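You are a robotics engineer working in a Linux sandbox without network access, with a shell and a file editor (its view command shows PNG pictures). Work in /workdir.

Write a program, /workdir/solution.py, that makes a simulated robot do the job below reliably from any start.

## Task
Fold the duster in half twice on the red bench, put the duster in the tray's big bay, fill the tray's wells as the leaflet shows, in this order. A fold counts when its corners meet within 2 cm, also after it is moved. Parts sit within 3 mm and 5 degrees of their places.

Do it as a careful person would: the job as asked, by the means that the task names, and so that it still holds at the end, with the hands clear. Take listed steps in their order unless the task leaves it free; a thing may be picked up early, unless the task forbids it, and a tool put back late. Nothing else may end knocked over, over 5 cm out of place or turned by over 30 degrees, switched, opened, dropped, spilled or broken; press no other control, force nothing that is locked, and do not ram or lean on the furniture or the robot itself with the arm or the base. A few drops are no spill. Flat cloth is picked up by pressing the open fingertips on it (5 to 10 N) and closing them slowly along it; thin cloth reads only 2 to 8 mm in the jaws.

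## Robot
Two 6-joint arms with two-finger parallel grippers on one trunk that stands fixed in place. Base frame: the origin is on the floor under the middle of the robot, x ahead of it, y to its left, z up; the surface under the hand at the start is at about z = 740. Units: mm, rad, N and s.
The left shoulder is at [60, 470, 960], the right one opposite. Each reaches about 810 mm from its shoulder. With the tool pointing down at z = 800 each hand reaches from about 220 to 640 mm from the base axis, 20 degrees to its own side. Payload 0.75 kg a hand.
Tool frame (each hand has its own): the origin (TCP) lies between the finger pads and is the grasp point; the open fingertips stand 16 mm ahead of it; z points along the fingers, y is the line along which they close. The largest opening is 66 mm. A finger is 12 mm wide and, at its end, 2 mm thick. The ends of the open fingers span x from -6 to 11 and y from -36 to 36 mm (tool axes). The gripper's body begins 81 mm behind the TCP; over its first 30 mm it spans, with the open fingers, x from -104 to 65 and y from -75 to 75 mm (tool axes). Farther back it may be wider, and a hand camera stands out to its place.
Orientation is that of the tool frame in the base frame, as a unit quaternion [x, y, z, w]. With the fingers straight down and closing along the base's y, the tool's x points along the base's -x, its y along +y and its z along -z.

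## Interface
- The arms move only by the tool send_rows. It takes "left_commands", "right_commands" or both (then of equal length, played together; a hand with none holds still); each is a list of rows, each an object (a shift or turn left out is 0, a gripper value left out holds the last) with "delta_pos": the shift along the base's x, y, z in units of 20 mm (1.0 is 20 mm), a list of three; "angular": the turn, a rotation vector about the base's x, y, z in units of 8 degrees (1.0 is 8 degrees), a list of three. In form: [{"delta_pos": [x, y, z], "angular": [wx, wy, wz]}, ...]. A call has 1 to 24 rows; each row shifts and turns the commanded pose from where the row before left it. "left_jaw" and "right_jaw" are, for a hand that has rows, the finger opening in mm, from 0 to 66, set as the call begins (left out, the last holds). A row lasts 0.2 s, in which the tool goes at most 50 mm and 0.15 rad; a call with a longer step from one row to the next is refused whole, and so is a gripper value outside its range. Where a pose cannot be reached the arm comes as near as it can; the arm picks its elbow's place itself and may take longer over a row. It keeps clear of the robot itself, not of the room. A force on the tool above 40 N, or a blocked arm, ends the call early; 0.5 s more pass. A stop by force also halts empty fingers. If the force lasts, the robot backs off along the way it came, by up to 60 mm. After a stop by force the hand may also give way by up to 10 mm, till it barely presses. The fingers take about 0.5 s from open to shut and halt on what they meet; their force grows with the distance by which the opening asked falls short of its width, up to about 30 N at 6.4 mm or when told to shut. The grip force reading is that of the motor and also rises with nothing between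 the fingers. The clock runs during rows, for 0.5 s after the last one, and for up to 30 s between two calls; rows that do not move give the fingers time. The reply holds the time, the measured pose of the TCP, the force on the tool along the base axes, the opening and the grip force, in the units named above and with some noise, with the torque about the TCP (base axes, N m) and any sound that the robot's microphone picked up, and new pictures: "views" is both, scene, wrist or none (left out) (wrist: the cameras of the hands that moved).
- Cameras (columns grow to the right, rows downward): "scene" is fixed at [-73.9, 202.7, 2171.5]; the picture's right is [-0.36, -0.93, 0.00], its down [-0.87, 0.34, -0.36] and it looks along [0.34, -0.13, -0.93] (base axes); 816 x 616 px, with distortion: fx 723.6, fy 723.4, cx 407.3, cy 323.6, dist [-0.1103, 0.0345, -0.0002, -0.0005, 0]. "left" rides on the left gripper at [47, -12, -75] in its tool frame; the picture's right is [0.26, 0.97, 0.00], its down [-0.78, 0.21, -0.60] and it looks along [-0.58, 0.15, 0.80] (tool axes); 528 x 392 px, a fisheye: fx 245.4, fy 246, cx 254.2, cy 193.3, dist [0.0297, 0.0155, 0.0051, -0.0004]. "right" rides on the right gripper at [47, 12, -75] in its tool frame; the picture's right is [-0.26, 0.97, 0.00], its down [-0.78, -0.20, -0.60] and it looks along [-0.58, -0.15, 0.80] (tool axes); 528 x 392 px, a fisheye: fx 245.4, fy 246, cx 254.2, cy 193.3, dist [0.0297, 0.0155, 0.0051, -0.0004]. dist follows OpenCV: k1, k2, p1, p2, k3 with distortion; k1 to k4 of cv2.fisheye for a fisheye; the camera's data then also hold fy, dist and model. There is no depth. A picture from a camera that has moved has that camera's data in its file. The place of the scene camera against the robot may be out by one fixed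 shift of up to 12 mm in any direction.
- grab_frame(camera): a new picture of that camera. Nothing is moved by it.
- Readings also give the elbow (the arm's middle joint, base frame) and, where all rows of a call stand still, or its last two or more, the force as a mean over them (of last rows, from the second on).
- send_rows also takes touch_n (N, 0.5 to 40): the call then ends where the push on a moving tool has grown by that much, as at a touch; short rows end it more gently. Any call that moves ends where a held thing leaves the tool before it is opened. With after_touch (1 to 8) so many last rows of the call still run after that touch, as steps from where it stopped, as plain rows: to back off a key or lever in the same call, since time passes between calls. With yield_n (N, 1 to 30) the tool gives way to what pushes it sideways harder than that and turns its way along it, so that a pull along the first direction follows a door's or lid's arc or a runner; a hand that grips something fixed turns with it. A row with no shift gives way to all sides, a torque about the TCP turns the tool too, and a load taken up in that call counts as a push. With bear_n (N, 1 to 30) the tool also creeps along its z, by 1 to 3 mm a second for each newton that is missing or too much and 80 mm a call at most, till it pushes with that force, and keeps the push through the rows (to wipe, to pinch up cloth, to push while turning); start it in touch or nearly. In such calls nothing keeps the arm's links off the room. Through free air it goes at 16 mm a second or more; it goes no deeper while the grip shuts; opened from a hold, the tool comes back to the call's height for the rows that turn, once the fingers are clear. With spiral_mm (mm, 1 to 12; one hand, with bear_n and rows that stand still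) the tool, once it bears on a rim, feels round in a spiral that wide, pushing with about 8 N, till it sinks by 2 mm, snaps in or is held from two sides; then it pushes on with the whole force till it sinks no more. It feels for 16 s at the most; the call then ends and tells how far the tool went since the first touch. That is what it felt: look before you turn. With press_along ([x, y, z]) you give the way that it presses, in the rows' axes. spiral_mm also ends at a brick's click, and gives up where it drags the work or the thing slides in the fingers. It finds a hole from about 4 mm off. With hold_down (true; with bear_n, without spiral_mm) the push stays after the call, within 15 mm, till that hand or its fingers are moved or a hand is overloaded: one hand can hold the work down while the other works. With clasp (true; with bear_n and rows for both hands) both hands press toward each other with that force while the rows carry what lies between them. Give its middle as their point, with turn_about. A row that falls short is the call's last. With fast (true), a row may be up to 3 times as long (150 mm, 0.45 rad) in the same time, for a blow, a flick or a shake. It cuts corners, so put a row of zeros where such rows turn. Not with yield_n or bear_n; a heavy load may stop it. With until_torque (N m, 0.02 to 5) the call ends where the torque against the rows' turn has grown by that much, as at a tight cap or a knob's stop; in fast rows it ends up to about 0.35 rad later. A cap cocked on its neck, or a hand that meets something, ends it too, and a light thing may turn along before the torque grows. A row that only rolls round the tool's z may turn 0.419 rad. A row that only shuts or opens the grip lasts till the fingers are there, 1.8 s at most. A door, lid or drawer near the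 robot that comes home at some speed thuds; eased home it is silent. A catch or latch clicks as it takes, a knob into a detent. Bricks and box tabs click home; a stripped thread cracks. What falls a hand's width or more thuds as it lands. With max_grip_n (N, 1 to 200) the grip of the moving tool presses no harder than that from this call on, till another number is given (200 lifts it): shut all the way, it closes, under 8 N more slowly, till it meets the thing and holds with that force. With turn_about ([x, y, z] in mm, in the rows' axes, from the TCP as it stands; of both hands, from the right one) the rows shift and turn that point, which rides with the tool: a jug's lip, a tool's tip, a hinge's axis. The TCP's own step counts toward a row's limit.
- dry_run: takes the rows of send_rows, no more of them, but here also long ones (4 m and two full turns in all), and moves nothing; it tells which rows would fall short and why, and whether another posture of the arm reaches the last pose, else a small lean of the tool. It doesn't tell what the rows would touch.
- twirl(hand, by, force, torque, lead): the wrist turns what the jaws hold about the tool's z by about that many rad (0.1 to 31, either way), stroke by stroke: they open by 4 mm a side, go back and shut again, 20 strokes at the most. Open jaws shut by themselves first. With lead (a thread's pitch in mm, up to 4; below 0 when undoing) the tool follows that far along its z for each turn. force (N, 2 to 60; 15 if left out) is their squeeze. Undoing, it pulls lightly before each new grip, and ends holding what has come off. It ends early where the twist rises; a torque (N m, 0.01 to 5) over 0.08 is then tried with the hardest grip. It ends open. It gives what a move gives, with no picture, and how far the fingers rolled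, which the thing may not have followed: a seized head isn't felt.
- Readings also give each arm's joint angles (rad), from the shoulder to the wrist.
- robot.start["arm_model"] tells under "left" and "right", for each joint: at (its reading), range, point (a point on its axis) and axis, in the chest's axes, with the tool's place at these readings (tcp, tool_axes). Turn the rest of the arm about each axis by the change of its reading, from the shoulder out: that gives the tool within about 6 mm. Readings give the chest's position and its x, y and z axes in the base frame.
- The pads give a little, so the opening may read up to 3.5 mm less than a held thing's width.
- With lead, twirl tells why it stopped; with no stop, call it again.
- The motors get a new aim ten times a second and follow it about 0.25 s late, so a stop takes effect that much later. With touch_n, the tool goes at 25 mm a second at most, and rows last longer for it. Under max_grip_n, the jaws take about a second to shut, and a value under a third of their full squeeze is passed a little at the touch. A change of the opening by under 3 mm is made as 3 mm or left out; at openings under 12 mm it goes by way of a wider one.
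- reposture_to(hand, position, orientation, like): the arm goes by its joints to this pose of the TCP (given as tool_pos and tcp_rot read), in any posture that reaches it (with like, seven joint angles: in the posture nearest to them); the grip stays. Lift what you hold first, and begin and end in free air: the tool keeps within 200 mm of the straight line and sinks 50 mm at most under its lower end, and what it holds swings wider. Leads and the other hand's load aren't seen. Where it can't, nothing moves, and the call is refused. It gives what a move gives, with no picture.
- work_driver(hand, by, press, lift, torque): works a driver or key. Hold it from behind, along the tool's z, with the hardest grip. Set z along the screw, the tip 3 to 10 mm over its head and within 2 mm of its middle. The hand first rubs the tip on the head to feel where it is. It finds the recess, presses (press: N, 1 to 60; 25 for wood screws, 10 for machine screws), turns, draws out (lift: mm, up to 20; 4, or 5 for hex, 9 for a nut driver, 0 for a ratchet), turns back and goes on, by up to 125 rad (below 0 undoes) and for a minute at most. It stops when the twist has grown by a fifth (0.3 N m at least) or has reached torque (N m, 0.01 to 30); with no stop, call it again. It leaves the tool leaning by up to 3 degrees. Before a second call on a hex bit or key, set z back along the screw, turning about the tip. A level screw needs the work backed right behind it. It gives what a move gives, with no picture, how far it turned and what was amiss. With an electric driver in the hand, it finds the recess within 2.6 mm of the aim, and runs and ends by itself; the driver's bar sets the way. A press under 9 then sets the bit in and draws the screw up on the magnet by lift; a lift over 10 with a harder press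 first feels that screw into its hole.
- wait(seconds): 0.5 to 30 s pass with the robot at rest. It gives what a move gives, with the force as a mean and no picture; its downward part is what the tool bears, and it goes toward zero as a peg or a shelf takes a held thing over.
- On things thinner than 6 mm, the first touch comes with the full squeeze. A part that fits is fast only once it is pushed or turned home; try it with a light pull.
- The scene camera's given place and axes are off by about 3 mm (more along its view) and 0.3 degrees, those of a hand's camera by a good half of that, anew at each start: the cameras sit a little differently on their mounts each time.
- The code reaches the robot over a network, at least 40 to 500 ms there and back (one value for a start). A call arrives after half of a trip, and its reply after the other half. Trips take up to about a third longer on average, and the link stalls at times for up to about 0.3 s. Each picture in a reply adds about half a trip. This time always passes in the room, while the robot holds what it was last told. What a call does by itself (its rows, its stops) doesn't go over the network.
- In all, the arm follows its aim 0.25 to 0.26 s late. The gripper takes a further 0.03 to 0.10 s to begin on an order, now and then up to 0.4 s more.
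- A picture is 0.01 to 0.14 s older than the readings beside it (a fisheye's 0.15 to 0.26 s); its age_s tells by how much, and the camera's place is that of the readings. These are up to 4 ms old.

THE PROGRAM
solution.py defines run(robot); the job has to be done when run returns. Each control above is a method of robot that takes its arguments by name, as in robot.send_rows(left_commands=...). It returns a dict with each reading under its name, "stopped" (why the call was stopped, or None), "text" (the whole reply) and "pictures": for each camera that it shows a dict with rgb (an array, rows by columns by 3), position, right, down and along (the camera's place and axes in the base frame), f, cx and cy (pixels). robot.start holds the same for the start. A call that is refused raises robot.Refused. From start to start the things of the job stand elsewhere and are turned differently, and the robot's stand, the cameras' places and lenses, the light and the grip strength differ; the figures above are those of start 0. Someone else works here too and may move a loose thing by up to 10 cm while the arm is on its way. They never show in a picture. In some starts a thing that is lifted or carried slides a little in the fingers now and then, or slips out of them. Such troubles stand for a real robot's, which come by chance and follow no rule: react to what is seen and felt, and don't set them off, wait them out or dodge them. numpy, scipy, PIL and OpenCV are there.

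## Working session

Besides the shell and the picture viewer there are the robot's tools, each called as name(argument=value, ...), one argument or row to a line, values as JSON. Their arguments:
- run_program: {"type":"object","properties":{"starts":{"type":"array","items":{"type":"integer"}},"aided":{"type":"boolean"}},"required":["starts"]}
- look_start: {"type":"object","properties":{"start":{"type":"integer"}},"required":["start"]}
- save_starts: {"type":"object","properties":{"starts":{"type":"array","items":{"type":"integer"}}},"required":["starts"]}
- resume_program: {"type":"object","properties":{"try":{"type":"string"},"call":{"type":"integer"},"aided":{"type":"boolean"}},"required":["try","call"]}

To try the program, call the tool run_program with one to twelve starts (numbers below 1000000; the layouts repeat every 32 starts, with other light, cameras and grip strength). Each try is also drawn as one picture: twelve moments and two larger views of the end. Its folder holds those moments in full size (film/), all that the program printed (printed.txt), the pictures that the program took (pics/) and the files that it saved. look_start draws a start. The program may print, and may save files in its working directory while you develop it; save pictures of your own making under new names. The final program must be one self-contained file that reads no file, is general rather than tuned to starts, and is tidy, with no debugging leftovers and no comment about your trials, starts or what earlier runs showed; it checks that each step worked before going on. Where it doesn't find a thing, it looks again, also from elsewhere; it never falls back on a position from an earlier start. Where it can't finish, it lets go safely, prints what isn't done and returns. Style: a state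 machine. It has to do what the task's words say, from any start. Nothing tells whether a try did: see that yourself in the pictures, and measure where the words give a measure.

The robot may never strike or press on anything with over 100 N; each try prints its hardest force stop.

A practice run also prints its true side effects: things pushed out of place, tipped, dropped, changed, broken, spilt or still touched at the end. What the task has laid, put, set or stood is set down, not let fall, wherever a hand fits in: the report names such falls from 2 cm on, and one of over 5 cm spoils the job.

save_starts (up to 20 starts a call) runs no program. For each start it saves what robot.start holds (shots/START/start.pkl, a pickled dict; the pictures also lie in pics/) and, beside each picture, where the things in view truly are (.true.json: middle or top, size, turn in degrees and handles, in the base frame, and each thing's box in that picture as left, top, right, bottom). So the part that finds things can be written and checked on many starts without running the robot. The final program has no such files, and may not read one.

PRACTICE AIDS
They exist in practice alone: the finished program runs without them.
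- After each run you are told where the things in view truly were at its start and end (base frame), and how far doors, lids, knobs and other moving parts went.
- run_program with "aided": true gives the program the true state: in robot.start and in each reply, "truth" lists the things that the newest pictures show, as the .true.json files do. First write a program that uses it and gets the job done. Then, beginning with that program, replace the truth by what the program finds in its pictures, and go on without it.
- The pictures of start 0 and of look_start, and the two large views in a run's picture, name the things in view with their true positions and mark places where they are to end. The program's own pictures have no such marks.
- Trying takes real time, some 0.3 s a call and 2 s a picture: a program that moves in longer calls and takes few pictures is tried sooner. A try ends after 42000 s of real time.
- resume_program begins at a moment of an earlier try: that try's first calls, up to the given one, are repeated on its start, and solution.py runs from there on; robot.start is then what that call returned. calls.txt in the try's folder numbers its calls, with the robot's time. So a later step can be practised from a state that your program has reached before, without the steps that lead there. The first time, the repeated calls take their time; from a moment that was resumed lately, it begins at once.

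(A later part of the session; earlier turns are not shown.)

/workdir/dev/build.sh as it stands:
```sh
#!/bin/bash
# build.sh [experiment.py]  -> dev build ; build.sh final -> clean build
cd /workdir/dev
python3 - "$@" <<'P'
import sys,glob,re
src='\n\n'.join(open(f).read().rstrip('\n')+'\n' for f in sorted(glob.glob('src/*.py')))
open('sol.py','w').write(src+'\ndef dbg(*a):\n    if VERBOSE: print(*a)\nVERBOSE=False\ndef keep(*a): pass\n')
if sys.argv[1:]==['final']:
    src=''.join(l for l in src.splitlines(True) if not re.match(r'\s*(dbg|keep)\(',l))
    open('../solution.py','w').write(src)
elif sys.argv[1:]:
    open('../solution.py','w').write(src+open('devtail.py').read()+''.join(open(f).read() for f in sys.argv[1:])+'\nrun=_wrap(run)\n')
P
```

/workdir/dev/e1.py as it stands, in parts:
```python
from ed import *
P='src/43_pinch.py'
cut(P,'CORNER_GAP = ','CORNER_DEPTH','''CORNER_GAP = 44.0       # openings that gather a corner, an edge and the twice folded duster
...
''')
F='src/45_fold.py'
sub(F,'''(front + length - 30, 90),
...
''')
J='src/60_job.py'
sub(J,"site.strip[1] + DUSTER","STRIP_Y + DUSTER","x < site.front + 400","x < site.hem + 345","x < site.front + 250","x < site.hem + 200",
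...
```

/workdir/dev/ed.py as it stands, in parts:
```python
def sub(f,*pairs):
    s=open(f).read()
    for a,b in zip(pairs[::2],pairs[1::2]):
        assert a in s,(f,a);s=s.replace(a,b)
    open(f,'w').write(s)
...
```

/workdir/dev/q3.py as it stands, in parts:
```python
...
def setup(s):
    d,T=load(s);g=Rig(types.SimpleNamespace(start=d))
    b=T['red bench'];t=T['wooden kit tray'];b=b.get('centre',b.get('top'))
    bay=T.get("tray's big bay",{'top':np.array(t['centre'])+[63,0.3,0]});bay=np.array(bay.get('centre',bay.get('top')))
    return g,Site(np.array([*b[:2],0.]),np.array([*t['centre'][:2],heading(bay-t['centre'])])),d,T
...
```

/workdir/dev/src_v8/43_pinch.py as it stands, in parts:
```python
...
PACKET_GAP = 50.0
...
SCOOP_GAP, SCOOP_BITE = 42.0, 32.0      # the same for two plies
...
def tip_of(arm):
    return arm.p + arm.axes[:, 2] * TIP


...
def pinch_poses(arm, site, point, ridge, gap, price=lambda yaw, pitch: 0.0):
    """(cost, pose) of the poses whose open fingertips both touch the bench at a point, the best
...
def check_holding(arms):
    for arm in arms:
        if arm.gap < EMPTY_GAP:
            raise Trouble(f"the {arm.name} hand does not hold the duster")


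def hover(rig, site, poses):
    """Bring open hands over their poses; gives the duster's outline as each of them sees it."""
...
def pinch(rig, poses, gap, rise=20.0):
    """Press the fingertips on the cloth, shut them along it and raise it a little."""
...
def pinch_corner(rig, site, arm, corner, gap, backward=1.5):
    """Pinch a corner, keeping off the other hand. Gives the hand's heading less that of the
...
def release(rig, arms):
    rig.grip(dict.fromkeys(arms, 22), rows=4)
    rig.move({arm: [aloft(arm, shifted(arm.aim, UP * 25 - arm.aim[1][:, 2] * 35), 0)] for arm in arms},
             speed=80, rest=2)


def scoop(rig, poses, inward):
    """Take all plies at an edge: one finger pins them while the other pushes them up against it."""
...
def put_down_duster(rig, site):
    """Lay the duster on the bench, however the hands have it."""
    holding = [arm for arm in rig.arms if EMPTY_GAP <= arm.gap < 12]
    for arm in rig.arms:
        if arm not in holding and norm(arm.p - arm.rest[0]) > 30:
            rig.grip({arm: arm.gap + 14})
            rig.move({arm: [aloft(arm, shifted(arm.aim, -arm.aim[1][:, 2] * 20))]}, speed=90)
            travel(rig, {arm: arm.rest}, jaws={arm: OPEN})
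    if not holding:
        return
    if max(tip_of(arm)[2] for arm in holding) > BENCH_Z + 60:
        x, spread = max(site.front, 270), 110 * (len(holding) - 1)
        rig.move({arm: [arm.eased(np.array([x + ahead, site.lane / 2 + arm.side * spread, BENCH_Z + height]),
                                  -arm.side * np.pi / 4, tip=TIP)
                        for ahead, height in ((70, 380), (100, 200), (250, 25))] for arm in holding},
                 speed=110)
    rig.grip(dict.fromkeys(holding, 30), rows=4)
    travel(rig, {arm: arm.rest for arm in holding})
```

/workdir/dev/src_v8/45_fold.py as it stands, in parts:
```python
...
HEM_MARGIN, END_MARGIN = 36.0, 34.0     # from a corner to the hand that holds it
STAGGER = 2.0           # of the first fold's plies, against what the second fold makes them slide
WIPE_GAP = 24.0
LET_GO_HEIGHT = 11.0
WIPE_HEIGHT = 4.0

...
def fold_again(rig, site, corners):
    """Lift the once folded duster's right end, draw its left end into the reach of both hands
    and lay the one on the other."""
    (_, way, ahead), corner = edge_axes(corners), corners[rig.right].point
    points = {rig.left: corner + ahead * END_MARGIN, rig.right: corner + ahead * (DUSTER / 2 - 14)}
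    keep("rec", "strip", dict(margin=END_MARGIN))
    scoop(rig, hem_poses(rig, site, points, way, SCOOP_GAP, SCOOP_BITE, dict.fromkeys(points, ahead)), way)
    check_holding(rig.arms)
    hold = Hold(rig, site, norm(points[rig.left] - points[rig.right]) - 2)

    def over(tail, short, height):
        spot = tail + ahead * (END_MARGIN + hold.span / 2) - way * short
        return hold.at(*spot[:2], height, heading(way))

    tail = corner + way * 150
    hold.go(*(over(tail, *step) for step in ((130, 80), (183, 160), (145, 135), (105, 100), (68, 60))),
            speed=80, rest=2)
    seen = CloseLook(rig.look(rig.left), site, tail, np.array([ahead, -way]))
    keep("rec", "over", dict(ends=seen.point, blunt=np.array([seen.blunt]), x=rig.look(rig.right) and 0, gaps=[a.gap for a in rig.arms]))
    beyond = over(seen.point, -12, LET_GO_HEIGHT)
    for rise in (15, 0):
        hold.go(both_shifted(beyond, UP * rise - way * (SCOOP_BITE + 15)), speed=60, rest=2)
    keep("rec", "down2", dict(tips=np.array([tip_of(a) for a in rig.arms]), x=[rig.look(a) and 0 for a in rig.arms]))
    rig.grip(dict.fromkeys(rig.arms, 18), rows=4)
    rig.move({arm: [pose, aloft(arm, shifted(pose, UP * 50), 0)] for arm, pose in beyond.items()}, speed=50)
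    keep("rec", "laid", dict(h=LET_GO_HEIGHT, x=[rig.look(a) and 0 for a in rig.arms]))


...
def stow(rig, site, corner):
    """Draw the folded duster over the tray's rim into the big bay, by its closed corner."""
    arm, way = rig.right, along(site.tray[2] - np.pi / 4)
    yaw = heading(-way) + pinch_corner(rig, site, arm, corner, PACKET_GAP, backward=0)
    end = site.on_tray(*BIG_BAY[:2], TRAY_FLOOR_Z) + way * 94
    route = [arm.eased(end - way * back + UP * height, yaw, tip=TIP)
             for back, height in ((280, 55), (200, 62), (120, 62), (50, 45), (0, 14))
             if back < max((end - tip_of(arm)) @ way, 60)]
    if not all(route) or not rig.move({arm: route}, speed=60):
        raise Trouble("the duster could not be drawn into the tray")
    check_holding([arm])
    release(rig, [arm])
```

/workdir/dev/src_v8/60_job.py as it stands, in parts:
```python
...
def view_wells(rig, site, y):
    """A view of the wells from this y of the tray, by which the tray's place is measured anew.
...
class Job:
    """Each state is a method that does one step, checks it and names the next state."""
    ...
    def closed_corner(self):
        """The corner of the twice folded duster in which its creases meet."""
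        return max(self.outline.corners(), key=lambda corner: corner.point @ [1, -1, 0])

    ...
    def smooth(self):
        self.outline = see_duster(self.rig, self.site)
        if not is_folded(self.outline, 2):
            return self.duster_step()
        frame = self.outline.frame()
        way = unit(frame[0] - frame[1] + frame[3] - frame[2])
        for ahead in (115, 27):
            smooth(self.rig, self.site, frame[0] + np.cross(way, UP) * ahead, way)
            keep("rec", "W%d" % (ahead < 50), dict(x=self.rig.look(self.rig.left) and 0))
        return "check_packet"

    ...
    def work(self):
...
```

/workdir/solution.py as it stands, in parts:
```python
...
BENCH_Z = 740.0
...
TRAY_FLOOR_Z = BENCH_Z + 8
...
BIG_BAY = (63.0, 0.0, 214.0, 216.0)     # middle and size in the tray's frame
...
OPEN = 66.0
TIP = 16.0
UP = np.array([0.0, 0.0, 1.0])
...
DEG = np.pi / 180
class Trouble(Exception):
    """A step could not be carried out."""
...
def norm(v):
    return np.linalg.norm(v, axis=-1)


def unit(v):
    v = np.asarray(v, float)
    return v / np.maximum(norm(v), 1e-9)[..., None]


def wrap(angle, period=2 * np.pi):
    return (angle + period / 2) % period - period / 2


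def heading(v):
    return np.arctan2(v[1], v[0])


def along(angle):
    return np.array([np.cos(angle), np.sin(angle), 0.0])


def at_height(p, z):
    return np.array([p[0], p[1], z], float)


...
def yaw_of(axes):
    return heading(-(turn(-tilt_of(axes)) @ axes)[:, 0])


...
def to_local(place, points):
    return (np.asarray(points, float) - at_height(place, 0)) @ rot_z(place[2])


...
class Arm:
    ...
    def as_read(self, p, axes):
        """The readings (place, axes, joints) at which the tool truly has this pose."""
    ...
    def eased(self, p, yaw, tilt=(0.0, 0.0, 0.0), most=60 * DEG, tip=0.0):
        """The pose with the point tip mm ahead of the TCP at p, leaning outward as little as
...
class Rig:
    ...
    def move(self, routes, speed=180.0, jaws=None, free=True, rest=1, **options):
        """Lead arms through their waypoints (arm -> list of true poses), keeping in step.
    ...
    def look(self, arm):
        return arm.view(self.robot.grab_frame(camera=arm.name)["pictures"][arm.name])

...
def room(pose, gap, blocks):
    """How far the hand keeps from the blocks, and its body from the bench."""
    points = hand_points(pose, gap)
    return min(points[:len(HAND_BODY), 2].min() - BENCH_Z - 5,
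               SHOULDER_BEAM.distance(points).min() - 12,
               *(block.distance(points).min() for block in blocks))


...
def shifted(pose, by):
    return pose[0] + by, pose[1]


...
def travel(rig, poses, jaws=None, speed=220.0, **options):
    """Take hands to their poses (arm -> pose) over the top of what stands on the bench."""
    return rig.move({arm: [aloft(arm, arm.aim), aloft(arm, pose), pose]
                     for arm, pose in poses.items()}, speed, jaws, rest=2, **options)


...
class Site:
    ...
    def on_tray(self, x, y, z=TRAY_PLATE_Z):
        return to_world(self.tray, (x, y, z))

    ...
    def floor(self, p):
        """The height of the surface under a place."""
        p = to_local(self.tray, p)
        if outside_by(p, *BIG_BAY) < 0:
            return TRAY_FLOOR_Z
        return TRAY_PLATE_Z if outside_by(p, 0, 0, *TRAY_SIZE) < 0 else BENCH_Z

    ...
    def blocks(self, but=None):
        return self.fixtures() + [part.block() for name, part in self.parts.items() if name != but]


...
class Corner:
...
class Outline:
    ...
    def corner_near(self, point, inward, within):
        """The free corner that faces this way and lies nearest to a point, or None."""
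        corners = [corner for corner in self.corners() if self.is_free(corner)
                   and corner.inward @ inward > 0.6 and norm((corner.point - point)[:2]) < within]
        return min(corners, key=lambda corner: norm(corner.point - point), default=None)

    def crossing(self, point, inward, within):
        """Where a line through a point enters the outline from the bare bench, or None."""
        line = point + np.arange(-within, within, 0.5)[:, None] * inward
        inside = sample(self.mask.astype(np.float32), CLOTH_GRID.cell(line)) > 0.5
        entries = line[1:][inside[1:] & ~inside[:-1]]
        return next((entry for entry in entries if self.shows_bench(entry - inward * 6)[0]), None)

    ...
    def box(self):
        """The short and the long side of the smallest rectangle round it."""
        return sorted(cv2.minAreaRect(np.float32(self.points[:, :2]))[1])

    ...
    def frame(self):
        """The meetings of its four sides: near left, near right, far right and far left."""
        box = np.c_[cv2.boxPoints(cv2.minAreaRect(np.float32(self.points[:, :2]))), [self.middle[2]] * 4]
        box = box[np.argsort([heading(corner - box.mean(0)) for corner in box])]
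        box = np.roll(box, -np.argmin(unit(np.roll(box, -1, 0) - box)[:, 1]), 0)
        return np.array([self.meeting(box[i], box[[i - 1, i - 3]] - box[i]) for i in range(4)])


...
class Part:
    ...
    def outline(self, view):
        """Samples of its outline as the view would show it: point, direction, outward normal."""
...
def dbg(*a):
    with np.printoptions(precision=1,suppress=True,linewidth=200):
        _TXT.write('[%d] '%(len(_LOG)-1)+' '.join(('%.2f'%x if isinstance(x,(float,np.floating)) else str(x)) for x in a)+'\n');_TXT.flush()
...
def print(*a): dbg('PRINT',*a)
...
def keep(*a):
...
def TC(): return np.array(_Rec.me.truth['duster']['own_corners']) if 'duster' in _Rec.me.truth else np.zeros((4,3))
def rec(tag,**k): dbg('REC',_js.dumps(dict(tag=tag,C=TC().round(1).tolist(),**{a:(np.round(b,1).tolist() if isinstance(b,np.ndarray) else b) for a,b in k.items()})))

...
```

```bash
cd /workdir/dev; cat > e2.py <<'E'
from ed import *
sub('src/45_fold.py','STAGGER = 2.0 ','STAGGER = 4.0 ','WIPE_HEIGHT = 4.0','WIPE_HEIGHT = 1.0','corner + way * 150','corner + way * 142',
'beyond = over(seen.point, -12, LET_GO_HEIGHT)','beyond = over(seen.point, -15, LET_GO_HEIGHT)','way * 94','way * 82')
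sub('src/60_job.py','for ahead in (115, 27):','for ahead in WIPE_LINES:')
sub('src/45_fold.py','WIPE_GAP = 24.0\n','WIPE_GAP = 24.0\nWIPE_LINES = (115, 27)  # from the near edge\n')
sub('src/43_pinch.py','''        rig.move({arm: [arm.eased(np.array([x + ahead, site.lane / 2 + arm.side * spread, BENCH_Z + height]),
                                  -arm.side * np.pi / 4, tip=TIP)
''','''        rig.move({arm: [arm.eased(np.array([x + ahead, site.lane / 2 + arm.side * spread, BENCH_Z + height]),
                                  -arm.side * np.pi / 4, most=80 * DEG, tip=TIP) or arm.aim
''')
E
python3 e2.py; cat > exp32.py <<'E'

def peek(g,site,arm,o,tag,**k):
    F=o.frame();z=site.floor(o.middle)
    for h,a in ((36,0),(50,25)):
        p=arm.eased(at_height(F[0],z)+along(-45*DEG)*a+UP*h,-45*DEG,tip=TIP,most=20*DEG)
        if p and room(p,OPEN,site.blocks())>5: 
            (g.move({arm:[p]},rest=2) if a and norm(arm.p-p[0])<60 else travel(g,{arm:p},jaws={arm:OPEN}));g.look(arm);keep('peek',F,TC(),tag,a)
    rec(tag,F=F,box=np.array(o.box()),**k);travel(g,{arm:arm.rest})
def stow(rig,site,corner,v,F):
    arm=rig.right;ty=site.tray[2];mid=site.on_tray(*BIG_BAY[:2],TRAY_FLOOR_Z)
    if v==0:
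        way=along(ty-np.pi/4);yaw=heading(-way)+pinch_corner(rig,site,arm,corner,PACKET_GAP,backward=0);end=mid+way*82
    else:
        bite={1:32,2:24,3:28}[v]
        P,inw,way=(corner.point,unit(F[0]-F[2]),along(ty-np.pi/4)) if v<3 else ((F[1]+F[2])/2,unit(np.cross(UP,F[2]-F[1])),along(ty-np.pi/2))
        ridge=heading(inw)+np.pi/2
        ch=pinch_poses(arm,site,P+inw*(bite-SCOOP_GAP/2),ridge,SCOOP_GAP,lambda y,p:8*abs(wrap(y-ridge,np.pi)))
        if not ch: raise Trouble('no stow pose')
        pose=ch[0][1];o=hover(rig,site,{arm:pose})[arm]
        seen=(o.corner_near(P,inw,30) or corner).point if v<3 else o.crossing(P,inw,25)
        seen=P if seen is None else seen
        scoop(rig,{arm:shifted(pose,at_height(seen-P,0))},inw);check_holding([arm]);rig.look(arm);rec('Xs',v=v,g=arm.gap)
        yaw=heading(-way)+wrap(yaw_of(pose[1])-heading(inw));end=mid+way*((110 if v<3 else 80)-bite)
    route=[arm.eased(end-way*back+UP*height,yaw,tip=TIP) for back,height in ((280,55),(200,62),(120,62),(50,45),(0,14)) if back<max((end-tip_of(arm))@way-20,60)]
    if not all(route) or not rig.move({arm:route},speed=60): raise Trouble("the duster could not be drawn into the tray")
    check_holding([arm]);release(rig,[arm])
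_ph=pinch_heap
def pinch_heap(rig,site,o,attempt):
    u=int(RNG.choice(3)) if max(o.box())<200 and min(o.box())>140 else -1;dbg('UNFOLD',u)
    if u<1: return _ph(rig,site,o,1 if u==0 else attempt)
    F=o.frame();inw=unit(F[2]-F[0]);point=F[0]+inw*(55 if u==1 else 100)
    for arm in sorted(rig.arms,key=lambda arm:-arm.side*point[1]):
        for _,pose in pinch_poses(arm,site,point,heading(inw),24):
            hover(rig,site,{arm:pose});pinch(rig,{arm:pose},24);check_holding([arm]);return arm
    raise Trouble('no unfold pose')
class Job3(Job):
    STATES={k:(100,v[1]) for k,v in Job.STATES.items()}
    def smooth(s):
        global WIPE_HEIGHT,WIPE_LINES
        WIPE_HEIGHT=int(RNG.choice([-2,1]));WIPE_LINES=115,int(RNG.choice([27,21]));rec('F2',h=WIPE_HEIGHT,l=WIPE_LINES[1])
        return Job.smooth(s)
    def over(s): return s.rig.robot.tt>1150
    def stow(s):
        peek(s.rig,s.site,s.rig.left,s.outline,'X')
        if max(s.outline.box())>174: return 'done' if s.over() else 'shake_out'
        view_wells(s.rig,s.site,150);s.v=int(RNG.choice([1,1,2,2,3,3,3]))
        stow(s.rig,s.site,s.closed_corner(),s.v,s.outline.frame());return 'check_bay'
    def check_bay(s):
        r=Job.check_bay(s);s.stowed=False
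        if s.site.floor(s.outline.middle)>BENCH_Z: peek(s.rig,s.site,s.rig.right,s.outline,'near',v=s.v,mid=to_local(s.site.tray,s.outline.middle))
        return 'done' if s.over() else 'shake_out'
    def read_duster(s): return 'done' if s.rig.robot.tt>1350 else Job.read_duster(s)
def run(robot):
    global RNG
    RNG=np.random.default_rng(int(abs(robot.start['left_tool_pos'][0])*1000+robot.start['right_tool_pos'][2]*10))
    Job3(robot).work()
E
./build.sh exp32.py; python3 lint.py; cat > t9.py <<'E'
import os,sys;os.chdir('/workdir/tmp');sys.path[:0]=['/workdir/dev','/workdir']
import solution as S,types,numpy as np
sys.modules['sol']=S
from q3 import setup
from solution import *
def fake(g):
    def send(rows,jaws=None,**k):
        for a in rows:
            p,ax,q=a.as_read(*a.aim);a.read_pose=p,ax;a.joints=q;a.p,a.axes=a.aim;a.force=np.zeros(3)
        for a,x in (jaws or {}).items(): a.gap=max(x,2)
        return True
    g.send=send
import builtins
S.dbg=lambda *a:builtins.print(*a) if 'scoop' in a[0] else 0;S.rec=lambda *a,**k:0;S.press=lambda *a:0;S.keep=lambda *a:builtins.print('peek',a[-1]);S.TC=lambda:0
S.hover=lambda rig,site,P:{a:types.SimpleNamespace(corner_near=lambda *a:None,crossing=lambda *a:None) for a in P}
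for st in (22,9,0):
    g,site,d,T=setup(st);fake(g);g.look=lambda a:0
    x=site.hem;F=np.array([[x,105,742],[x,-55,742],[x+160,-55,742],[x+160,105,742.]])
    for v in (1,3): S.stow(g,site,Corner(F[2],1.57,unit(F[[1,3]]-F[2]),0),v,F)
    S.peek(g,site,g.left,types.SimpleNamespace(frame=lambda:F,middle=F.mean(0),box=lambda:[0,0]),'X')
    F=F-F.mean(0)+site.on_tray(63,0,754);S.peek(g,site,g.right,types.SimpleNamespace(frame=lambda:F,middle=F.mean(0),box=lambda:[0,0]),'X')
E
python3 t9.py 2>&1 | cut -c1-150
```

```text
UNDEFINED pinch_heap RNG
UNDEFINED smooth RNG
UNDEFINED stow RNG
unused ['_b64', '_time', '_zl', 'lattice', 'restore']
unused attrs ['__getattr__']
   scoop [('r', 45, 7, array([-0.,  0., 18.]), array([0., 0., 0.]), 0)]
   scooped [2] [array([448.88, -31.88, 762.02])]
   scoop [('r', 180, 2, array([-0.,  0., 18.]), array([0., 0., 0.]), 0)]
   scooped [2] [array([392.  , -26.3 , 762.02])]
peek 0
peek 25
peek 0
peek 25
   scoop [('r', 45, 14, array([-0.,  0., 18.]), array([0., 0., 0.]), 0)]
   scooped [2] [array([501.89, -31.89, 762.01])]
   scoop [('r', 180, 2, array([ 0.,  0., 18.]), array([0., 0., 0.]), 0)]
   scooped [2] [array([445.  , -26.3 , 762.02])]
Traceback (most recent call last):
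  File "/workdir/dev/t9.py", line 19, in <module>
    for v in (1,3): S.stow(g,site,Corner(F[2],1.57,unit(F[[1,3]]-F[2]),0),v,F)
                    ~~~~~~^^^^^^^^^^^^^^^^^^^^^^^^^^^^^^^^^^^^^^^^^^^^^^^^^^^^
  File "/workdir/solution.py", line 2738, in stow
    if not all(route) or not rig.move({arm:route},speed=60): raise Trouble("the duster could not be drawn into the tray")
                                                             ^^^^^^^^^^^^^^^^^^^^^^^^^^^^^^^^^^^^^^^^^^^^^^^^^^^^^^^^^^^^
solution.Trouble: the duster could not be drawn into the tray
```

```bash
cd /workdir/dev; sed -i 's/    if not all(route) or not rig.move({arm:route},speed=60)/    if not route[-1] or not rig.move({arm:list(filter(None,route))},speed=60)/' exp32.py; ./build.sh exp32.py; python3 t9.py 2>&1 | tail -4 | cut -c1-150
```

```text
  File "/workdir/solution.py", line 2738, in stow
    if not route[-1] or not rig.move({arm:list(filter(None,route))},speed=60): raise Trouble("the duster could not be drawn into the tray")
                                                                               ^^^^^^^^^^^^^^^^^^^^^^^^^^^^^^^^^^^^^^^^^^^^^^^^^^^^^^^^^^^^
solution.Trouble: the duster could not be drawn into the tray
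```

run_program(
  starts=[100,101,102,103,104,105,106,107,108,109,110,111],
  aided=true,
)

```text
start 100: the program ran to its end; ended at 1351 s after 675 calls; force stops 0; side effects: none; picture: runs/055_start100/film.png
truly, at the start (base frame, mm): duster middle [565.0, -54.0, 757.0], its own corners [[480.0, 28.0, 741.0], [552.0, -52.0, 741.0], [697.0, -179.0, 741.0], [504.0, -21.0, 755.0]], 28% lying open; red bench top [640.0, -100.0, 740.0], turned -90.0 degrees; tray's big bay top [581.0, -405.0, 748.0], turned -90.0 degrees; oil bottle middle [621.0, 299.0, 785.0], turned -147.0 degrees; beeswax tin middle [512.0, 137.0, 758.0], turned -15.0 degrees; soap bottle middle [367.0, 132.0, 785.0], turned 89.0 degrees; black filler stick middle [439.0, 316.0, 768.0], turned 103.0 degrees; red filler stick middle [578.0, 360.0, 768.0], turned 30.0 degrees; cream filler stick middle [612.0, 224.0, 768.0], turned 61.0 degrees; cork rubber middle [336.0, 281.0, 765.0], turned 176.0 degrees; wooden kit tray middle [518.0, -405.0, 756.0], turned -90.0 degrees
truly, at the end (base frame, mm): duster middle [383.0, 64.0, 744.0], its own corners [[321.0, 129.0, 741.0], [328.0, 135.0, 766.0], [301.0, 145.0, 741.0], [330.0, 141.0, 741.0]], 28% lying open; red bench top [640.0, -100.0, 740.0], turned -90.0 degrees; tray's big bay top [581.0, -405.0, 748.0], turned -90.0 degrees; oil bottle middle [663.0, 366.0, 785.0], turned -137.0 degrees; beeswax tin middle [504.0, 404.0, 758.0], turned 15.0 degrees; soap bottle middle [344.0, 342.0, 785.0], turned 115.0 degrees; black filler stick middle [439.0, 316.0, 768.0], turned 103.0 degrees; red filler stick middle [578.0, 360.0, 768.0], turned 30.0 degrees; cream filler stick middle [605.0, 464.0, 768.0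], turned 129.0 degrees; cork rubber middle [343.0, 462.0, 765.0], turned 179.0 degrees; wooden kit tray middle [518.0, -405.0, 756.0], turned -90.0 degrees

start 101: the program ran to its end; ended at 2071 s after 2000 calls; force stops 0; side effects: none; picture: runs/055_start101/film.png
truly, at the start (base frame, mm): duster middle [592.0, 29.0, 756.0], its own corners [[552.0, 136.0, 741.0], [588.0, 42.0, 741.0], [671.0, -122.0, 741.0], [517.0, 56.0, 741.0]], 30% lying open; red bench top [640.0, 0.0, 740.0], turned -90.0 degrees; tray's big bay top [581.0, -305.0, 748.0], turned -90.0 degrees; oil bottle middle [447.0, 431.0, 785.0], turned -155.0 degrees; beeswax tin middle [666.0, 414.0, 758.0], turned -17.0 degrees; soap bottle middle [567.0, 413.0, 785.0], turned 164.0 degrees; black filler stick middle [423.0, 226.0, 768.0], turned 161.0 degrees; red filler stick middle [379.0, 504.0, 768.0], turned -71.0 degrees; cream filler stick middle [472.0, 175.0, 768.0], turned 56.0 degrees; cork rubber middle [694.0, 305.0, 765.0], turned 119.0 degrees; wooden kit tray middle [518.0, -305.0, 756.0], turned -90.0 degrees
truly, at the end (base frame, mm): duster middle [592.0, 29.0, 756.0], its own corners [[552.0, 136.0, 741.0], [588.0, 42.0, 741.0], [671.0, -122.0, 741.0], [517.0, 56.0, 741.0]], 30% lying open; red bench top [640.0, 0.0, 740.0], turned -90.0 degrees; tray's big bay top [581.0, -305.0, 748.0], turned -90.0 degrees; oil bottle middle [447.0, 431.0, 785.0], turned -155.0 degrees; beeswax tin middle [666.0, 414.0, 758.0], turned -17.0 degrees; soap bottle middle [567.0, 413.0, 785.0], turned 164.0 degrees; black filler stick middle [423.0, 226.0, 768.0], turned 161.0 degrees; red filler stick middle [379.0, 504.0, 768.0], turned -71.0 degrees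; cream filler stick middle [472.0, 175.0, 768.0], turned 56.0 degrees; cork rubber middle [694.0, 305.0, 765.0], turned 119.0 degrees; wooden kit tray middle [518.0, -305.0, 756.0], turned -90.0 degrees

start 102: the program ran to its end; ended at 1387 s after 688 calls; force stops 1, the hardest at 45 N; side effects: none; picture: runs/055_start102/film.png
truly, at the start (base frame, mm): duster middle [509.0, -80.0, 757.0], its own corners [[474.0, 30.0, 741.0], [503.0, -68.0, 741.0], [572.0, -231.0, 741.0], [477.0, -55.0, 748.0]], 26% lying open; red bench top [590.0, -100.0, 740.0], turned -90.0 degrees; tray's big bay top [531.0, -405.0, 748.0], turned -90.0 degrees; oil bottle middle [542.0, 347.0, 785.0], turned 70.0 degrees; beeswax tin middle [394.0, 71.0, 758.0], turned 31.0 degrees; soap bottle middle [561.0, 267.0, 785.0], turned -111.0 degrees; black filler stick middle [503.0, 169.0, 768.0], turned -102.0 degrees; red filler stick middle [324.0, 51.0, 768.0], turned 113.0 degrees; cream filler stick middle [348.0, 201.0, 768.0], turned 115.0 degrees; cork rubber middle [352.0, 289.0, 765.0], turned -64.0 degrees; wooden kit tray middle [468.0, -405.0, 756.0], turned -90.0 degrees
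truly, at the end (base frame, mm): duster middle [509.0, 89.0, 744.0], its own corners [[341.0, -33.0, 747.0], [588.0, -64.0, 752.0], [584.0, 130.0, 755.0], [415.0, 254.0, 741.0]], 73% lying open; red bench top [590.0, -100.0, 740.0], turned -90.0 degrees; tray's big bay top [531.0, -405.0, 748.0], turned -90.0 degrees; oil bottle middle [542.0, 347.0, 785.0], turned 70.0 degrees; beeswax tin middle [579.0, 458.0, 758.0], turned 80.0 degrees; soap bottle middle [615.0, 379.0, 785.0], turned -91.0 degrees; black filler stick middle [496.0, 459.0, 768.0], turned -91.0 degrees; red filler stick middle [437.0, 378.0, 768.0], turned 164.0 degrees; cream filler stick middle [355.0, 379.0, 768.0], turned 163.0 degrees; cork rubber middle [355.0, 458.0, 765.0], turned -1.0 degrees; wooden kit tray middle [468.0, -405.0, 756.0], turned -90.0 degrees

start 103: the program ran to its end; ended at 1238 s after 640 calls; force stops 0; side effects: none; picture: runs/055_start103/film.png
truly, at the start (base frame, mm): duster middle [546.0, -59.0, 755.0], its own corners [[518.0, 62.0, 741.0], [527.0, -48.0, 741.0], [599.0, -209.0, 741.0], [496.0, -30.0, 741.0]], 28% lying open; red bench top [590.0, -100.0, 740.0], turned -90.0 degrees; tray's big bay top [531.0, -405.0, 748.0], turned -90.0 degrees; oil bottle middle [466.0, 359.0, 785.0], turned -125.0 degrees; beeswax tin middle [400.0, 249.0, 758.0], turned 131.0 degrees; soap bottle middle [343.0, 121.0, 785.0], turned -89.0 degrees; black filler stick middle [297.0, 83.0, 768.0], turned -37.0 degrees; red filler stick middle [578.0, 194.0, 768.0], turned -107.0 degrees; cream filler stick middle [284.0, 295.0, 768.0], turned -112.0 degrees; cork rubber middle [652.0, 320.0, 765.0], turned -153.0 degrees; wooden kit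 tray middle [468.0, -405.0, 756.0], turned -90.0 degrees
truly, at the end (base frame, mm): duster middle [547.0, -403.0, 763.0], its own corners [[472.0, -336.0, 755.0], [531.0, -303.0, 755.0], [567.0, -303.0, 755.0], [576.0, -314.0, 768.0]], 17% lying open; red bench top [590.0, -100.0, 740.0], turned -90.0 degrees; tray's big bay top [531.0, -405.0, 748.0], turned -90.0 degrees; oil bottle middle [466.0, 359.0, 785.0], turned -125.0 degrees; beeswax tin middle [376.0, 338.0, 758.0], turned 138.0 degrees; soap bottle middle [396.0, 439.0, 785.0], turned -44.0 degrees; black filler stick middle [295.0, 380.0, 768.0], turned 68.0 degrees; red filler stick middle [581.0, 460.0, 768.0], turned -89.0 degrees; cream filler stick middle [316.0, 460.0, 768.0], turned -92.0 degrees; cork rubber middle [652.0, 320.0, 765.0], turned -153.0 degrees; wooden kit tray middle [468.0, -405.0, 756.0], turned -90.0 degrees

start 104: the program ran to its end; ended at 1178 s after 591 calls; force stops 0; side effects: none; picture: runs/055_start104/film.png
truly, at the start (base frame, mm): duster middle [464.0, -52.0, 754.0], its own corners [[415.0, 53.0, 741.0], [449.0, -39.0, 741.0], [539.0, -191.0, 741.0], [389.0, -39.0, 741.0]], 30% lying open; red bench top [590.0, -50.0, 740.0], turned -90.0 degrees; tray's big bay top [531.0, -355.0, 748.0], turned -90.0 degrees; oil bottle middle [400.0, 338.0, 785.0], turned 56.0 degrees; beeswax tin middle [608.0, 210.0, 758.0], turned 46.0 degrees; soap bottle middle [370.0, 473.0, 785.0], turned 122.0 degrees; black filler stick middle [321.0, 300.0, 768.0], turned 111.0 degrees; red filler stick middle [473.0, 304.0, 768.0], turned 1.0 degrees; cream filler stick middle [670.0, 167.0, 768.0], turned 5.0 degrees; cork rubber middle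 [379.0, 192.0, 765.0], turned -99.0 degrees; wooden kit tray middle [468.0, -355.0, 756.0], turned -90.0 degrees
truly, at the end (base frame, mm): duster middle [382.0, 25.0, 744.0], its own corners [[302.0, 95.0, 743.0], [302.0, 90.0, 742.0], [312.0, 110.0, 749.0], [325.0, 110.0, 752.0]], 25% lying open; red bench top [590.0, -50.0, 740.0], turned -90.0 degrees; tray's big bay top [531.0, -355.0, 748.0], turned -90.0 degrees; oil bottle middle [400.0, 338.0, 785.0], turned 56.0 degrees; beeswax tin middle [614.0, 337.0, 758.0], turned 62.0 degrees; soap bottle middle [370.0, 473.0, 785.0], turned 122.0 degrees; black filler stick middle [313.0, 398.0, 768.0], turned 74.0 degrees; red filler stick middle [476.0, 458.0, 768.0], turned -1.0 degrees; cream filler stick middle [679.0, 459.0, 768.0], turned -20.0 degrees; cork rubber middle [434.0, 539.0, 765.0], turned -160.0 degrees; wooden kit tray middle [468.0, -355.0, 756.0], turned -90.0 degrees

start 105: the program ran to its end; ended at 1169 s after 505 calls; force stops 0; side effects: none; picture: runs/055_start105/film.png
truly, at the start (base frame, mm): duster middle [566.0, -36.0, 757.0], its own corners [[491.0, 70.0, 743.0], [550.0, 9.0, 741.0], [670.0, -139.0, 741.0], [524.0, -24.0, 776.0]], 21% lying open; red bench top [690.0, -50.0, 740.0], turned -90.0 degrees; tray's big bay top [631.0, -355.0, 748.0], turned -90.0 degrees; oil bottle middle [477.0, 84.0, 785.0], turned -81.0 degrees; beeswax tin middle [706.0, 173.0, 758.0], turned -22.0 degrees; soap bottle middle [541.0, 240.0, 785.0], turned 150.0 degrees; black filler stick middle [568.0, 92.0, 768.0], turned -81.0 degrees; red filler stick middle [491.0, 404.0, 768.0], turned -154.0 degrees; cream filler stick middle [694.0, 355.0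, 768.0], turned 36.0 degrees; cork rubber middle [588.0, 355.0, 765.0], turned -76.0 degrees; wooden kit tray middle [568.0, -355.0, 756.0], turned -90.0 degrees
truly, at the end (base frame, mm): duster middle [628.0, -363.0, 752.0], its own corners [[550.0, -290.0, 763.0], [551.0, -298.0, 767.0], [549.0, -290.0, 749.0], [564.0, -303.0, 752.0]], 25% lying open; red bench top [690.0, -50.0, 740.0], turned -90.0 degrees; tray's big bay top [631.0, -355.0, 748.0], turned -90.0 degrees; oil bottle middle [436.0, 339.0, 785.0], turned -61.0 degrees; beeswax tin middle [756.0, 186.0, 758.0], turned -21.0 degrees; soap bottle middle [517.0, 319.0, 785.0], turned 162.0 degrees; black filler stick middle [576.0, 460.0, 768.0], turned -46.0 degrees; red filler stick middle [491.0, 404.0, 768.0], turned -154.0 degrees; cream filler stick middle [694.0, 355.0, 768.0], turned 36.0 degrees; cork rubber middle [588.0, 355.0, 765.0], turned -76.0 degrees; wooden kit tray middle [568.0, -355.0, 756.0], turned -90.0 degrees

start 106: the program ran to its end; ended at 1533 s after 765 calls; force stops 0; side effects: none; picture: runs/055_start106/film.png
truly, at the start (base frame, mm): duster middle [499.0, 65.0, 754.0], its own corners [[417.0, 141.0, 741.0], [467.0, 45.0, 741.0], [614.0, -48.0, 741.0], [439.0, 87.0, 763.0]], 28% lying open; red bench top [590.0, 0.0, 740.0], turned -90.0 degrees; tray's big bay top [531.0, -305.0, 748.0], turned -90.0 degrees; oil bottle middle [690.0, 176.0, 785.0], turned 150.0 degrees; beeswax tin middle [459.0, 516.0, 758.0], turned 24.0 degrees; soap bottle middle [603.0, 442.0, 785.0], turned 71.0 degrees; black filler stick middle [543.0, 288.0, 768.0], turned -166.0 degrees; red filler stick middle [363.0, 277.0, 768.0], turned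 127.0 degrees; cream filler stick middle [579.0, 365.0, 768.0], turned 99.0 degrees; cork rubber middle [664.0, 379.0, 765.0], turned -111.0 degrees; wooden kit tray middle [468.0, -305.0, 756.0], turned -90.0 degrees
truly, at the end (base frame, mm): duster middle [528.0, -306.0, 752.0], its own corners [[463.0, -239.0, 776.0], [464.0, -240.0, 769.0], [453.0, -238.0, 756.0], [451.0, -234.0, 757.0]], 26% lying open; red bench top [590.0, 0.0, 740.0], turned -90.0 degrees; tray's big bay top [531.0, -305.0, 748.0], turned -90.0 degrees; oil bottle middle [679.0, 277.0, 785.0], turned 152.0 degrees; beeswax tin middle [459.0, 516.0, 758.0], turned 24.0 degrees; soap bottle middle [603.0, 442.0, 785.0], turned 71.0 degrees; black filler stick middle [519.0, 437.0, 768.0], turned 177.0 degrees; red filler stick middle [356.0, 458.0, 768.0], turned 177.0 degrees; cream filler stick middle [579.0, 365.0, 768.0], turned 99.0 degrees; cork rubber middle [664.0, 379.0, 765.0], turned -111.0 degrees; wooden kit tray middle [468.0, -305.0, 756.0], turned -90.0 degrees

start 107: the program ran to its end; ended at 1384 s after 754 calls; force stops 0; side effects: none; picture: runs/055_start107/film.png
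truly, at the start (base frame, mm): duster middle [461.0, -91.0, 758.0], its own corners [[450.0, 31.0, 741.0], [466.0, -70.0, 740.0], [528.0, -226.0, 741.0], [384.0, -91.0, 741.0]], 29% lying open; red bench top [590.0, -100.0, 740.0], turned -90.0 degrees; tray's big bay top [531.0, -405.0, 748.0], turned -90.0 degrees; oil bottle middle [527.0, 158.0, 785.0], turned -33.0 degrees; beeswax tin middle [344.0, 168.0, 758.0], turned 42.0 degrees; soap bottle middle [449.0, 376.0, 785.0], turned -34.0 degrees; black filler stick middle [667.0, 164.0, 768.0], turned 91.0 degrees; red filler stick middle [337.0, 231.0, 768.0], turned -103.0 degrees; cream filler stick middle [663.0, 209.0, 768.0], turned 154.0 degrees; cork rubber middle [398.0, 271.0, 765.0], turned 41.0 degrees; wooden kit tray middle [468.0, -405.0, 756.0], turned -90.0 degrees
truly, at the end (base frame, mm): duster middle [523.0, -414.0, 752.0], its own corners [[443.0, -343.0, 749.0], [451.0, -342.0, 751.0], [442.0, -341.0, 754.0], [448.0, -345.0, 769.0]], 25% lying open; red bench top [590.0, -100.0, 740.0], turned -90.0 degrees; tray's big bay top [531.0, -405.0, 748.0], turned -90.0 degrees; oil bottle middle [536.0, 341.0, 785.0], turned -18.0 degrees; beeswax tin middle [495.0, 443.0, 758.0], turned 28.0 degrees; soap bottle middle [449.0, 376.0, 785.0], turned -34.0 degrees; black filler stick middle [600.0, 503.0, 768.0], turned 73.0 degrees; red filler stick middle [335.0, 381.0, 768.0], turned -108.0 degrees; cream filler stick middle [657.0, 463.0, 768.0], turned -143.0 degrees; cork rubber middle [394.0, 462.0, 765.0], turned -1.0 degrees; wooden kit tray middle [468.0, -405.0, 756.0], turned -90.0 degrees

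start 108: the program ran to its end; ended at 1375 s after 637 calls; force stops 0; side effects: none; picture: runs/055_start108/film.png
truly, at the start (base frame, mm): duster middle [470.0, -4.0, 755.0], its own corners [[437.0, 109.0, 741.0], [472.0, 14.0, 740.0], [531.0, -150.0, 741.0], [388.0, 0.0, 740.0]], 27% lying open; red bench top [590.0, 0.0, 740.0], turned -90.0 degrees; tray's big bay top [531.0, -305.0, 748.0], turned -90.0 degrees; oil bottle middle [346.0, 223.0, 785.0], turned 162.0 degrees; beeswax tin middle [572.0, 203.0, 758.0], turned 105.0 degrees; soap bottle middle [645.0, 260.0, 785.0], turned 106.0 degrees; black filler stick middle [409.0, 304.0, 768.0], turned 166.0 degrees; red filler stick middle [400.0, 238.0, 768.0], turned 155.0 degrees; cream filler stick middle [473.0, 355.0, 768.0], turned -91.0 degrees; cork rubber middle [543.0, 469.0, 765.0], turned 151.0 degrees; wooden kit tray middle [468.0, -305.0, 756.0], turned -90.0 degrees; kit leaflet middle [785.0, -331.0, 873.0], turned -97.0 degrees
truly, at the end (base frame, mm): duster middle [498.0, 55.0, 744.0], its own corners [[318.0, 62.0, 746.0], [628.0, 66.0, 741.0], [689.0, -19.0, 757.0], [393.0, -94.0, 742.0]], 64% lying open; red bench top [590.0, 0.0, 740.0], turned -90.0 degrees; tray's big bay top [531.0, -305.0, 748.0], turned -90.0 degrees; oil bottle middle [354.0, 340.0, 785.0], turned 179.0 degrees; beeswax tin middle [579.0, 340.0, 758.0], turned 122.0 degrees; soap bottle middle [657.0, 339.0, 785.0], turned 113.0 degrees; black filler stick middle [416.0, 460.0, 768.0], turned 178.0 degrees; red filler stick middle [334.0, 460.0, 768.0], turned -92.0 degrees; cream filler stick middle [473.0, 355.0, 768.0], turned -91.0 degrees; cork rubber middle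 [543.0, 469.0, 765.0], turned 151.0 degrees; wooden kit tray middle [468.0, -305.0, 756.0], turned -90.0 degrees

start 109: the program ran to its end; ended at 1367 s after 711 calls; force stops 0; side effects: none; picture: runs/055_start109/film.png
truly, at the start (base frame, mm): duster middle [554.0, -74.0, 752.0], its own corners [[519.0, 46.0, 743.0], [553.0, -48.0, 740.0], [617.0, -225.0, 741.0], [488.0, -77.0, 741.0]], 28% lying open; red bench top [590.0, -100.0, 740.0], turned -90.0 degrees; tray's big bay top [531.0, -405.0, 748.0], turned -90.0 degrees; oil bottle middle [626.0, 306.0, 785.0], turned 155.0 degrees; beeswax tin middle [334.0, 95.0, 758.0], turned 66.0 degrees; soap bottle middle [503.0, 103.0, 785.0], turned -113.0 degrees; black filler stick middle [556.0, 188.0, 768.0], turned 2.0 degrees; red filler stick middle [397.0, 130.0, 768.0], turned 45.0 degrees; cream filler stick middle [565.0, 376.0, 768.0], turned -165.0 degrees; cork rubber middle [381.0, 378.0, 765.0], turned 2.0 degrees; wooden kit tray middle [468.0, -405.0, 756.0], turned -90.0 degrees
truly, at the end (base frame, mm): duster middle [480.0, 74.0, 742.0], its own corners [[321.0, 228.0, 745.0], [632.0, 227.0, 749.0], [633.0, -73.0, 741.0], [339.0, -76.0, 741.0]], 95% lying open; red bench top [590.0, -100.0, 740.0], turned -90.0 degrees; tray's big bay top [531.0, -405.0, 748.0], turned -90.0 degrees; oil bottle middle [635.0, 322.0, 785.0], turned 160.0 degrees; beeswax tin middle [295.0, 342.0, 758.0], turned 107.0 degrees; black filler stick middle [554.0, 464.0, 768.0], turned -1.0 degrees; red filler stick middle [394.0, 462.0, 768.0], turned 88.0 degrees; cream filler stick middle [565.0, 376.0, 768.0], turned -165.0 degrees; cork rubber middle [381.0, 378.0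, 765.0], turned 2.0 degrees; wooden kit tray middle [468.0, -405.0, 756.0], turned -90.0 degrees

start 110: the program ran to its end; ended at 1493 s after 725 calls; force stops 0; side effects: none; picture: runs/055_start110/film.png
truly, at the start (base frame, mm): duster middle [515.0, -49.0, 753.0], its own corners [[457.0, 64.0, 741.0], [518.0, -9.0, 746.0], [634.0, -186.0, 741.0], [431.0, -58.0, 741.0]], 31% lying open; red bench top [590.0, -100.0, 740.0], turned -90.0 degrees; tray's big bay top [531.0, -405.0, 748.0], turned -90.0 degrees; oil bottle middle [456.0, 288.0, 785.0], turned -108.0 degrees; beeswax tin middle [553.0, 159.0, 758.0], turned -35.0 degrees; soap bottle middle [585.0, 289.0, 785.0], turned 151.0 degrees; black filler stick middle [312.0, 20.0, 768.0], turned 64.0 degrees; red filler stick middle [324.0, 274.0, 768.0], turned -66.0 degrees; cream filler stick middle [384.0, 115.0, 768.0], turned -67.0 degrees; cork rubber middle [490.0, 398.0, 765.0], turned 55.0 degrees
truly, at the end (base frame, mm): duster middle [362.0, 46.0, 744.0], its own corners [[294.0, 127.0, 741.0], [297.0, 127.0, 741.0], [293.0, 109.0, 759.0], [298.0, 135.0, 741.0]], 25% lying open; red bench top [590.0, -100.0, 740.0], turned -90.0 degrees; tray's big bay top [531.0, -405.0, 748.0], turned -90.0 degrees; oil bottle middle [420.0, 336.0, 785.0], turned -108.0 degrees; beeswax tin middle [599.0, 415.0, 758.0], turned -50.0 degrees; soap bottle middle [579.0, 333.0, 785.0], turned 157.0 degrees; black filler stick middle [317.0, 377.0, 768.0], turned 70.0 degrees; red filler stick middle [317.0, 458.0, 768.0], turned -24.0 degrees; cream filler stick middle [400.0, 458.0, 768.0], turned -3.0 degrees; cork rubber middle [490.0, 398.0, 765.0], turned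 55.0 degrees; wooden kit tray middle [468.0, -405.0, 756.0], turned -90.0 degrees

start 111: the program ran to its end; ended at 1520 s after 753 calls; force stops 0; side effects: none; picture: runs/055_start111/film.png
truly, at the start (base frame, mm): duster middle [456.0, 40.0, 757.0], its own corners [[419.0, 146.0, 741.0], [447.0, 49.0, 741.0], [510.0, -114.0, 741.0], [407.0, 86.0, 743.0]], 27% lying open; red bench top [590.0, 0.0, 740.0], turned -90.0 degrees; tray's big bay top [531.0, -305.0, 748.0], turned -90.0 degrees; oil bottle middle [726.0, 278.0, 785.0], turned 133.0 degrees; beeswax tin middle [312.0, 276.0, 758.0], turned 134.0 degrees; soap bottle middle [534.0, 452.0, 785.0], turned -15.0 degrees; black filler stick middle [645.0, 395.0, 768.0], turned -81.0 degrees; red filler stick middle [324.0, 357.0, 768.0], turned 19.0 degrees; cream filler stick middle [486.0, 330.0, 768.0], turned -73.0 degrees; cork rubber middle [452.0, 254.0, 765.0], turned -163.0 degrees; wooden kit tray middle [468.0, -305.0, 756.0], turned -90.0 degrees
truly, at the end (base frame, mm): duster middle [391.0, 36.0, 744.0], its own corners [[309.0, 102.0, 742.0], [309.0, 105.0, 743.0], [324.0, 108.0, 746.0], [329.0, 102.0, 763.0]], 25% lying open; red bench top [590.0, 0.0, 740.0], turned -90.0 degrees; tray's big bay top [531.0, -305.0, 748.0], turned -90.0 degrees; oil bottle middle [726.0, 278.0, 785.0], turned 133.0 degrees; beeswax tin middle [314.0, 439.0, 758.0], turned 146.0 degrees; soap bottle middle [534.0, 452.0, 785.0], turned -15.0 degrees; black filler stick middle [645.0, 395.0, 768.0], turned -81.0 degrees; red filler stick middle [324.0, 357.0, 768.0], turned 19.0 degrees; cream filler stick middle [486.0, 330.0, 768.0], turned -73.0 degrees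; cork rubber middle [454.0, 461.0, 765.0], turned -91.0 degrees; wooden kit tray middle [468.0, -305.0, 756.0], turned -90.0 degrees
```

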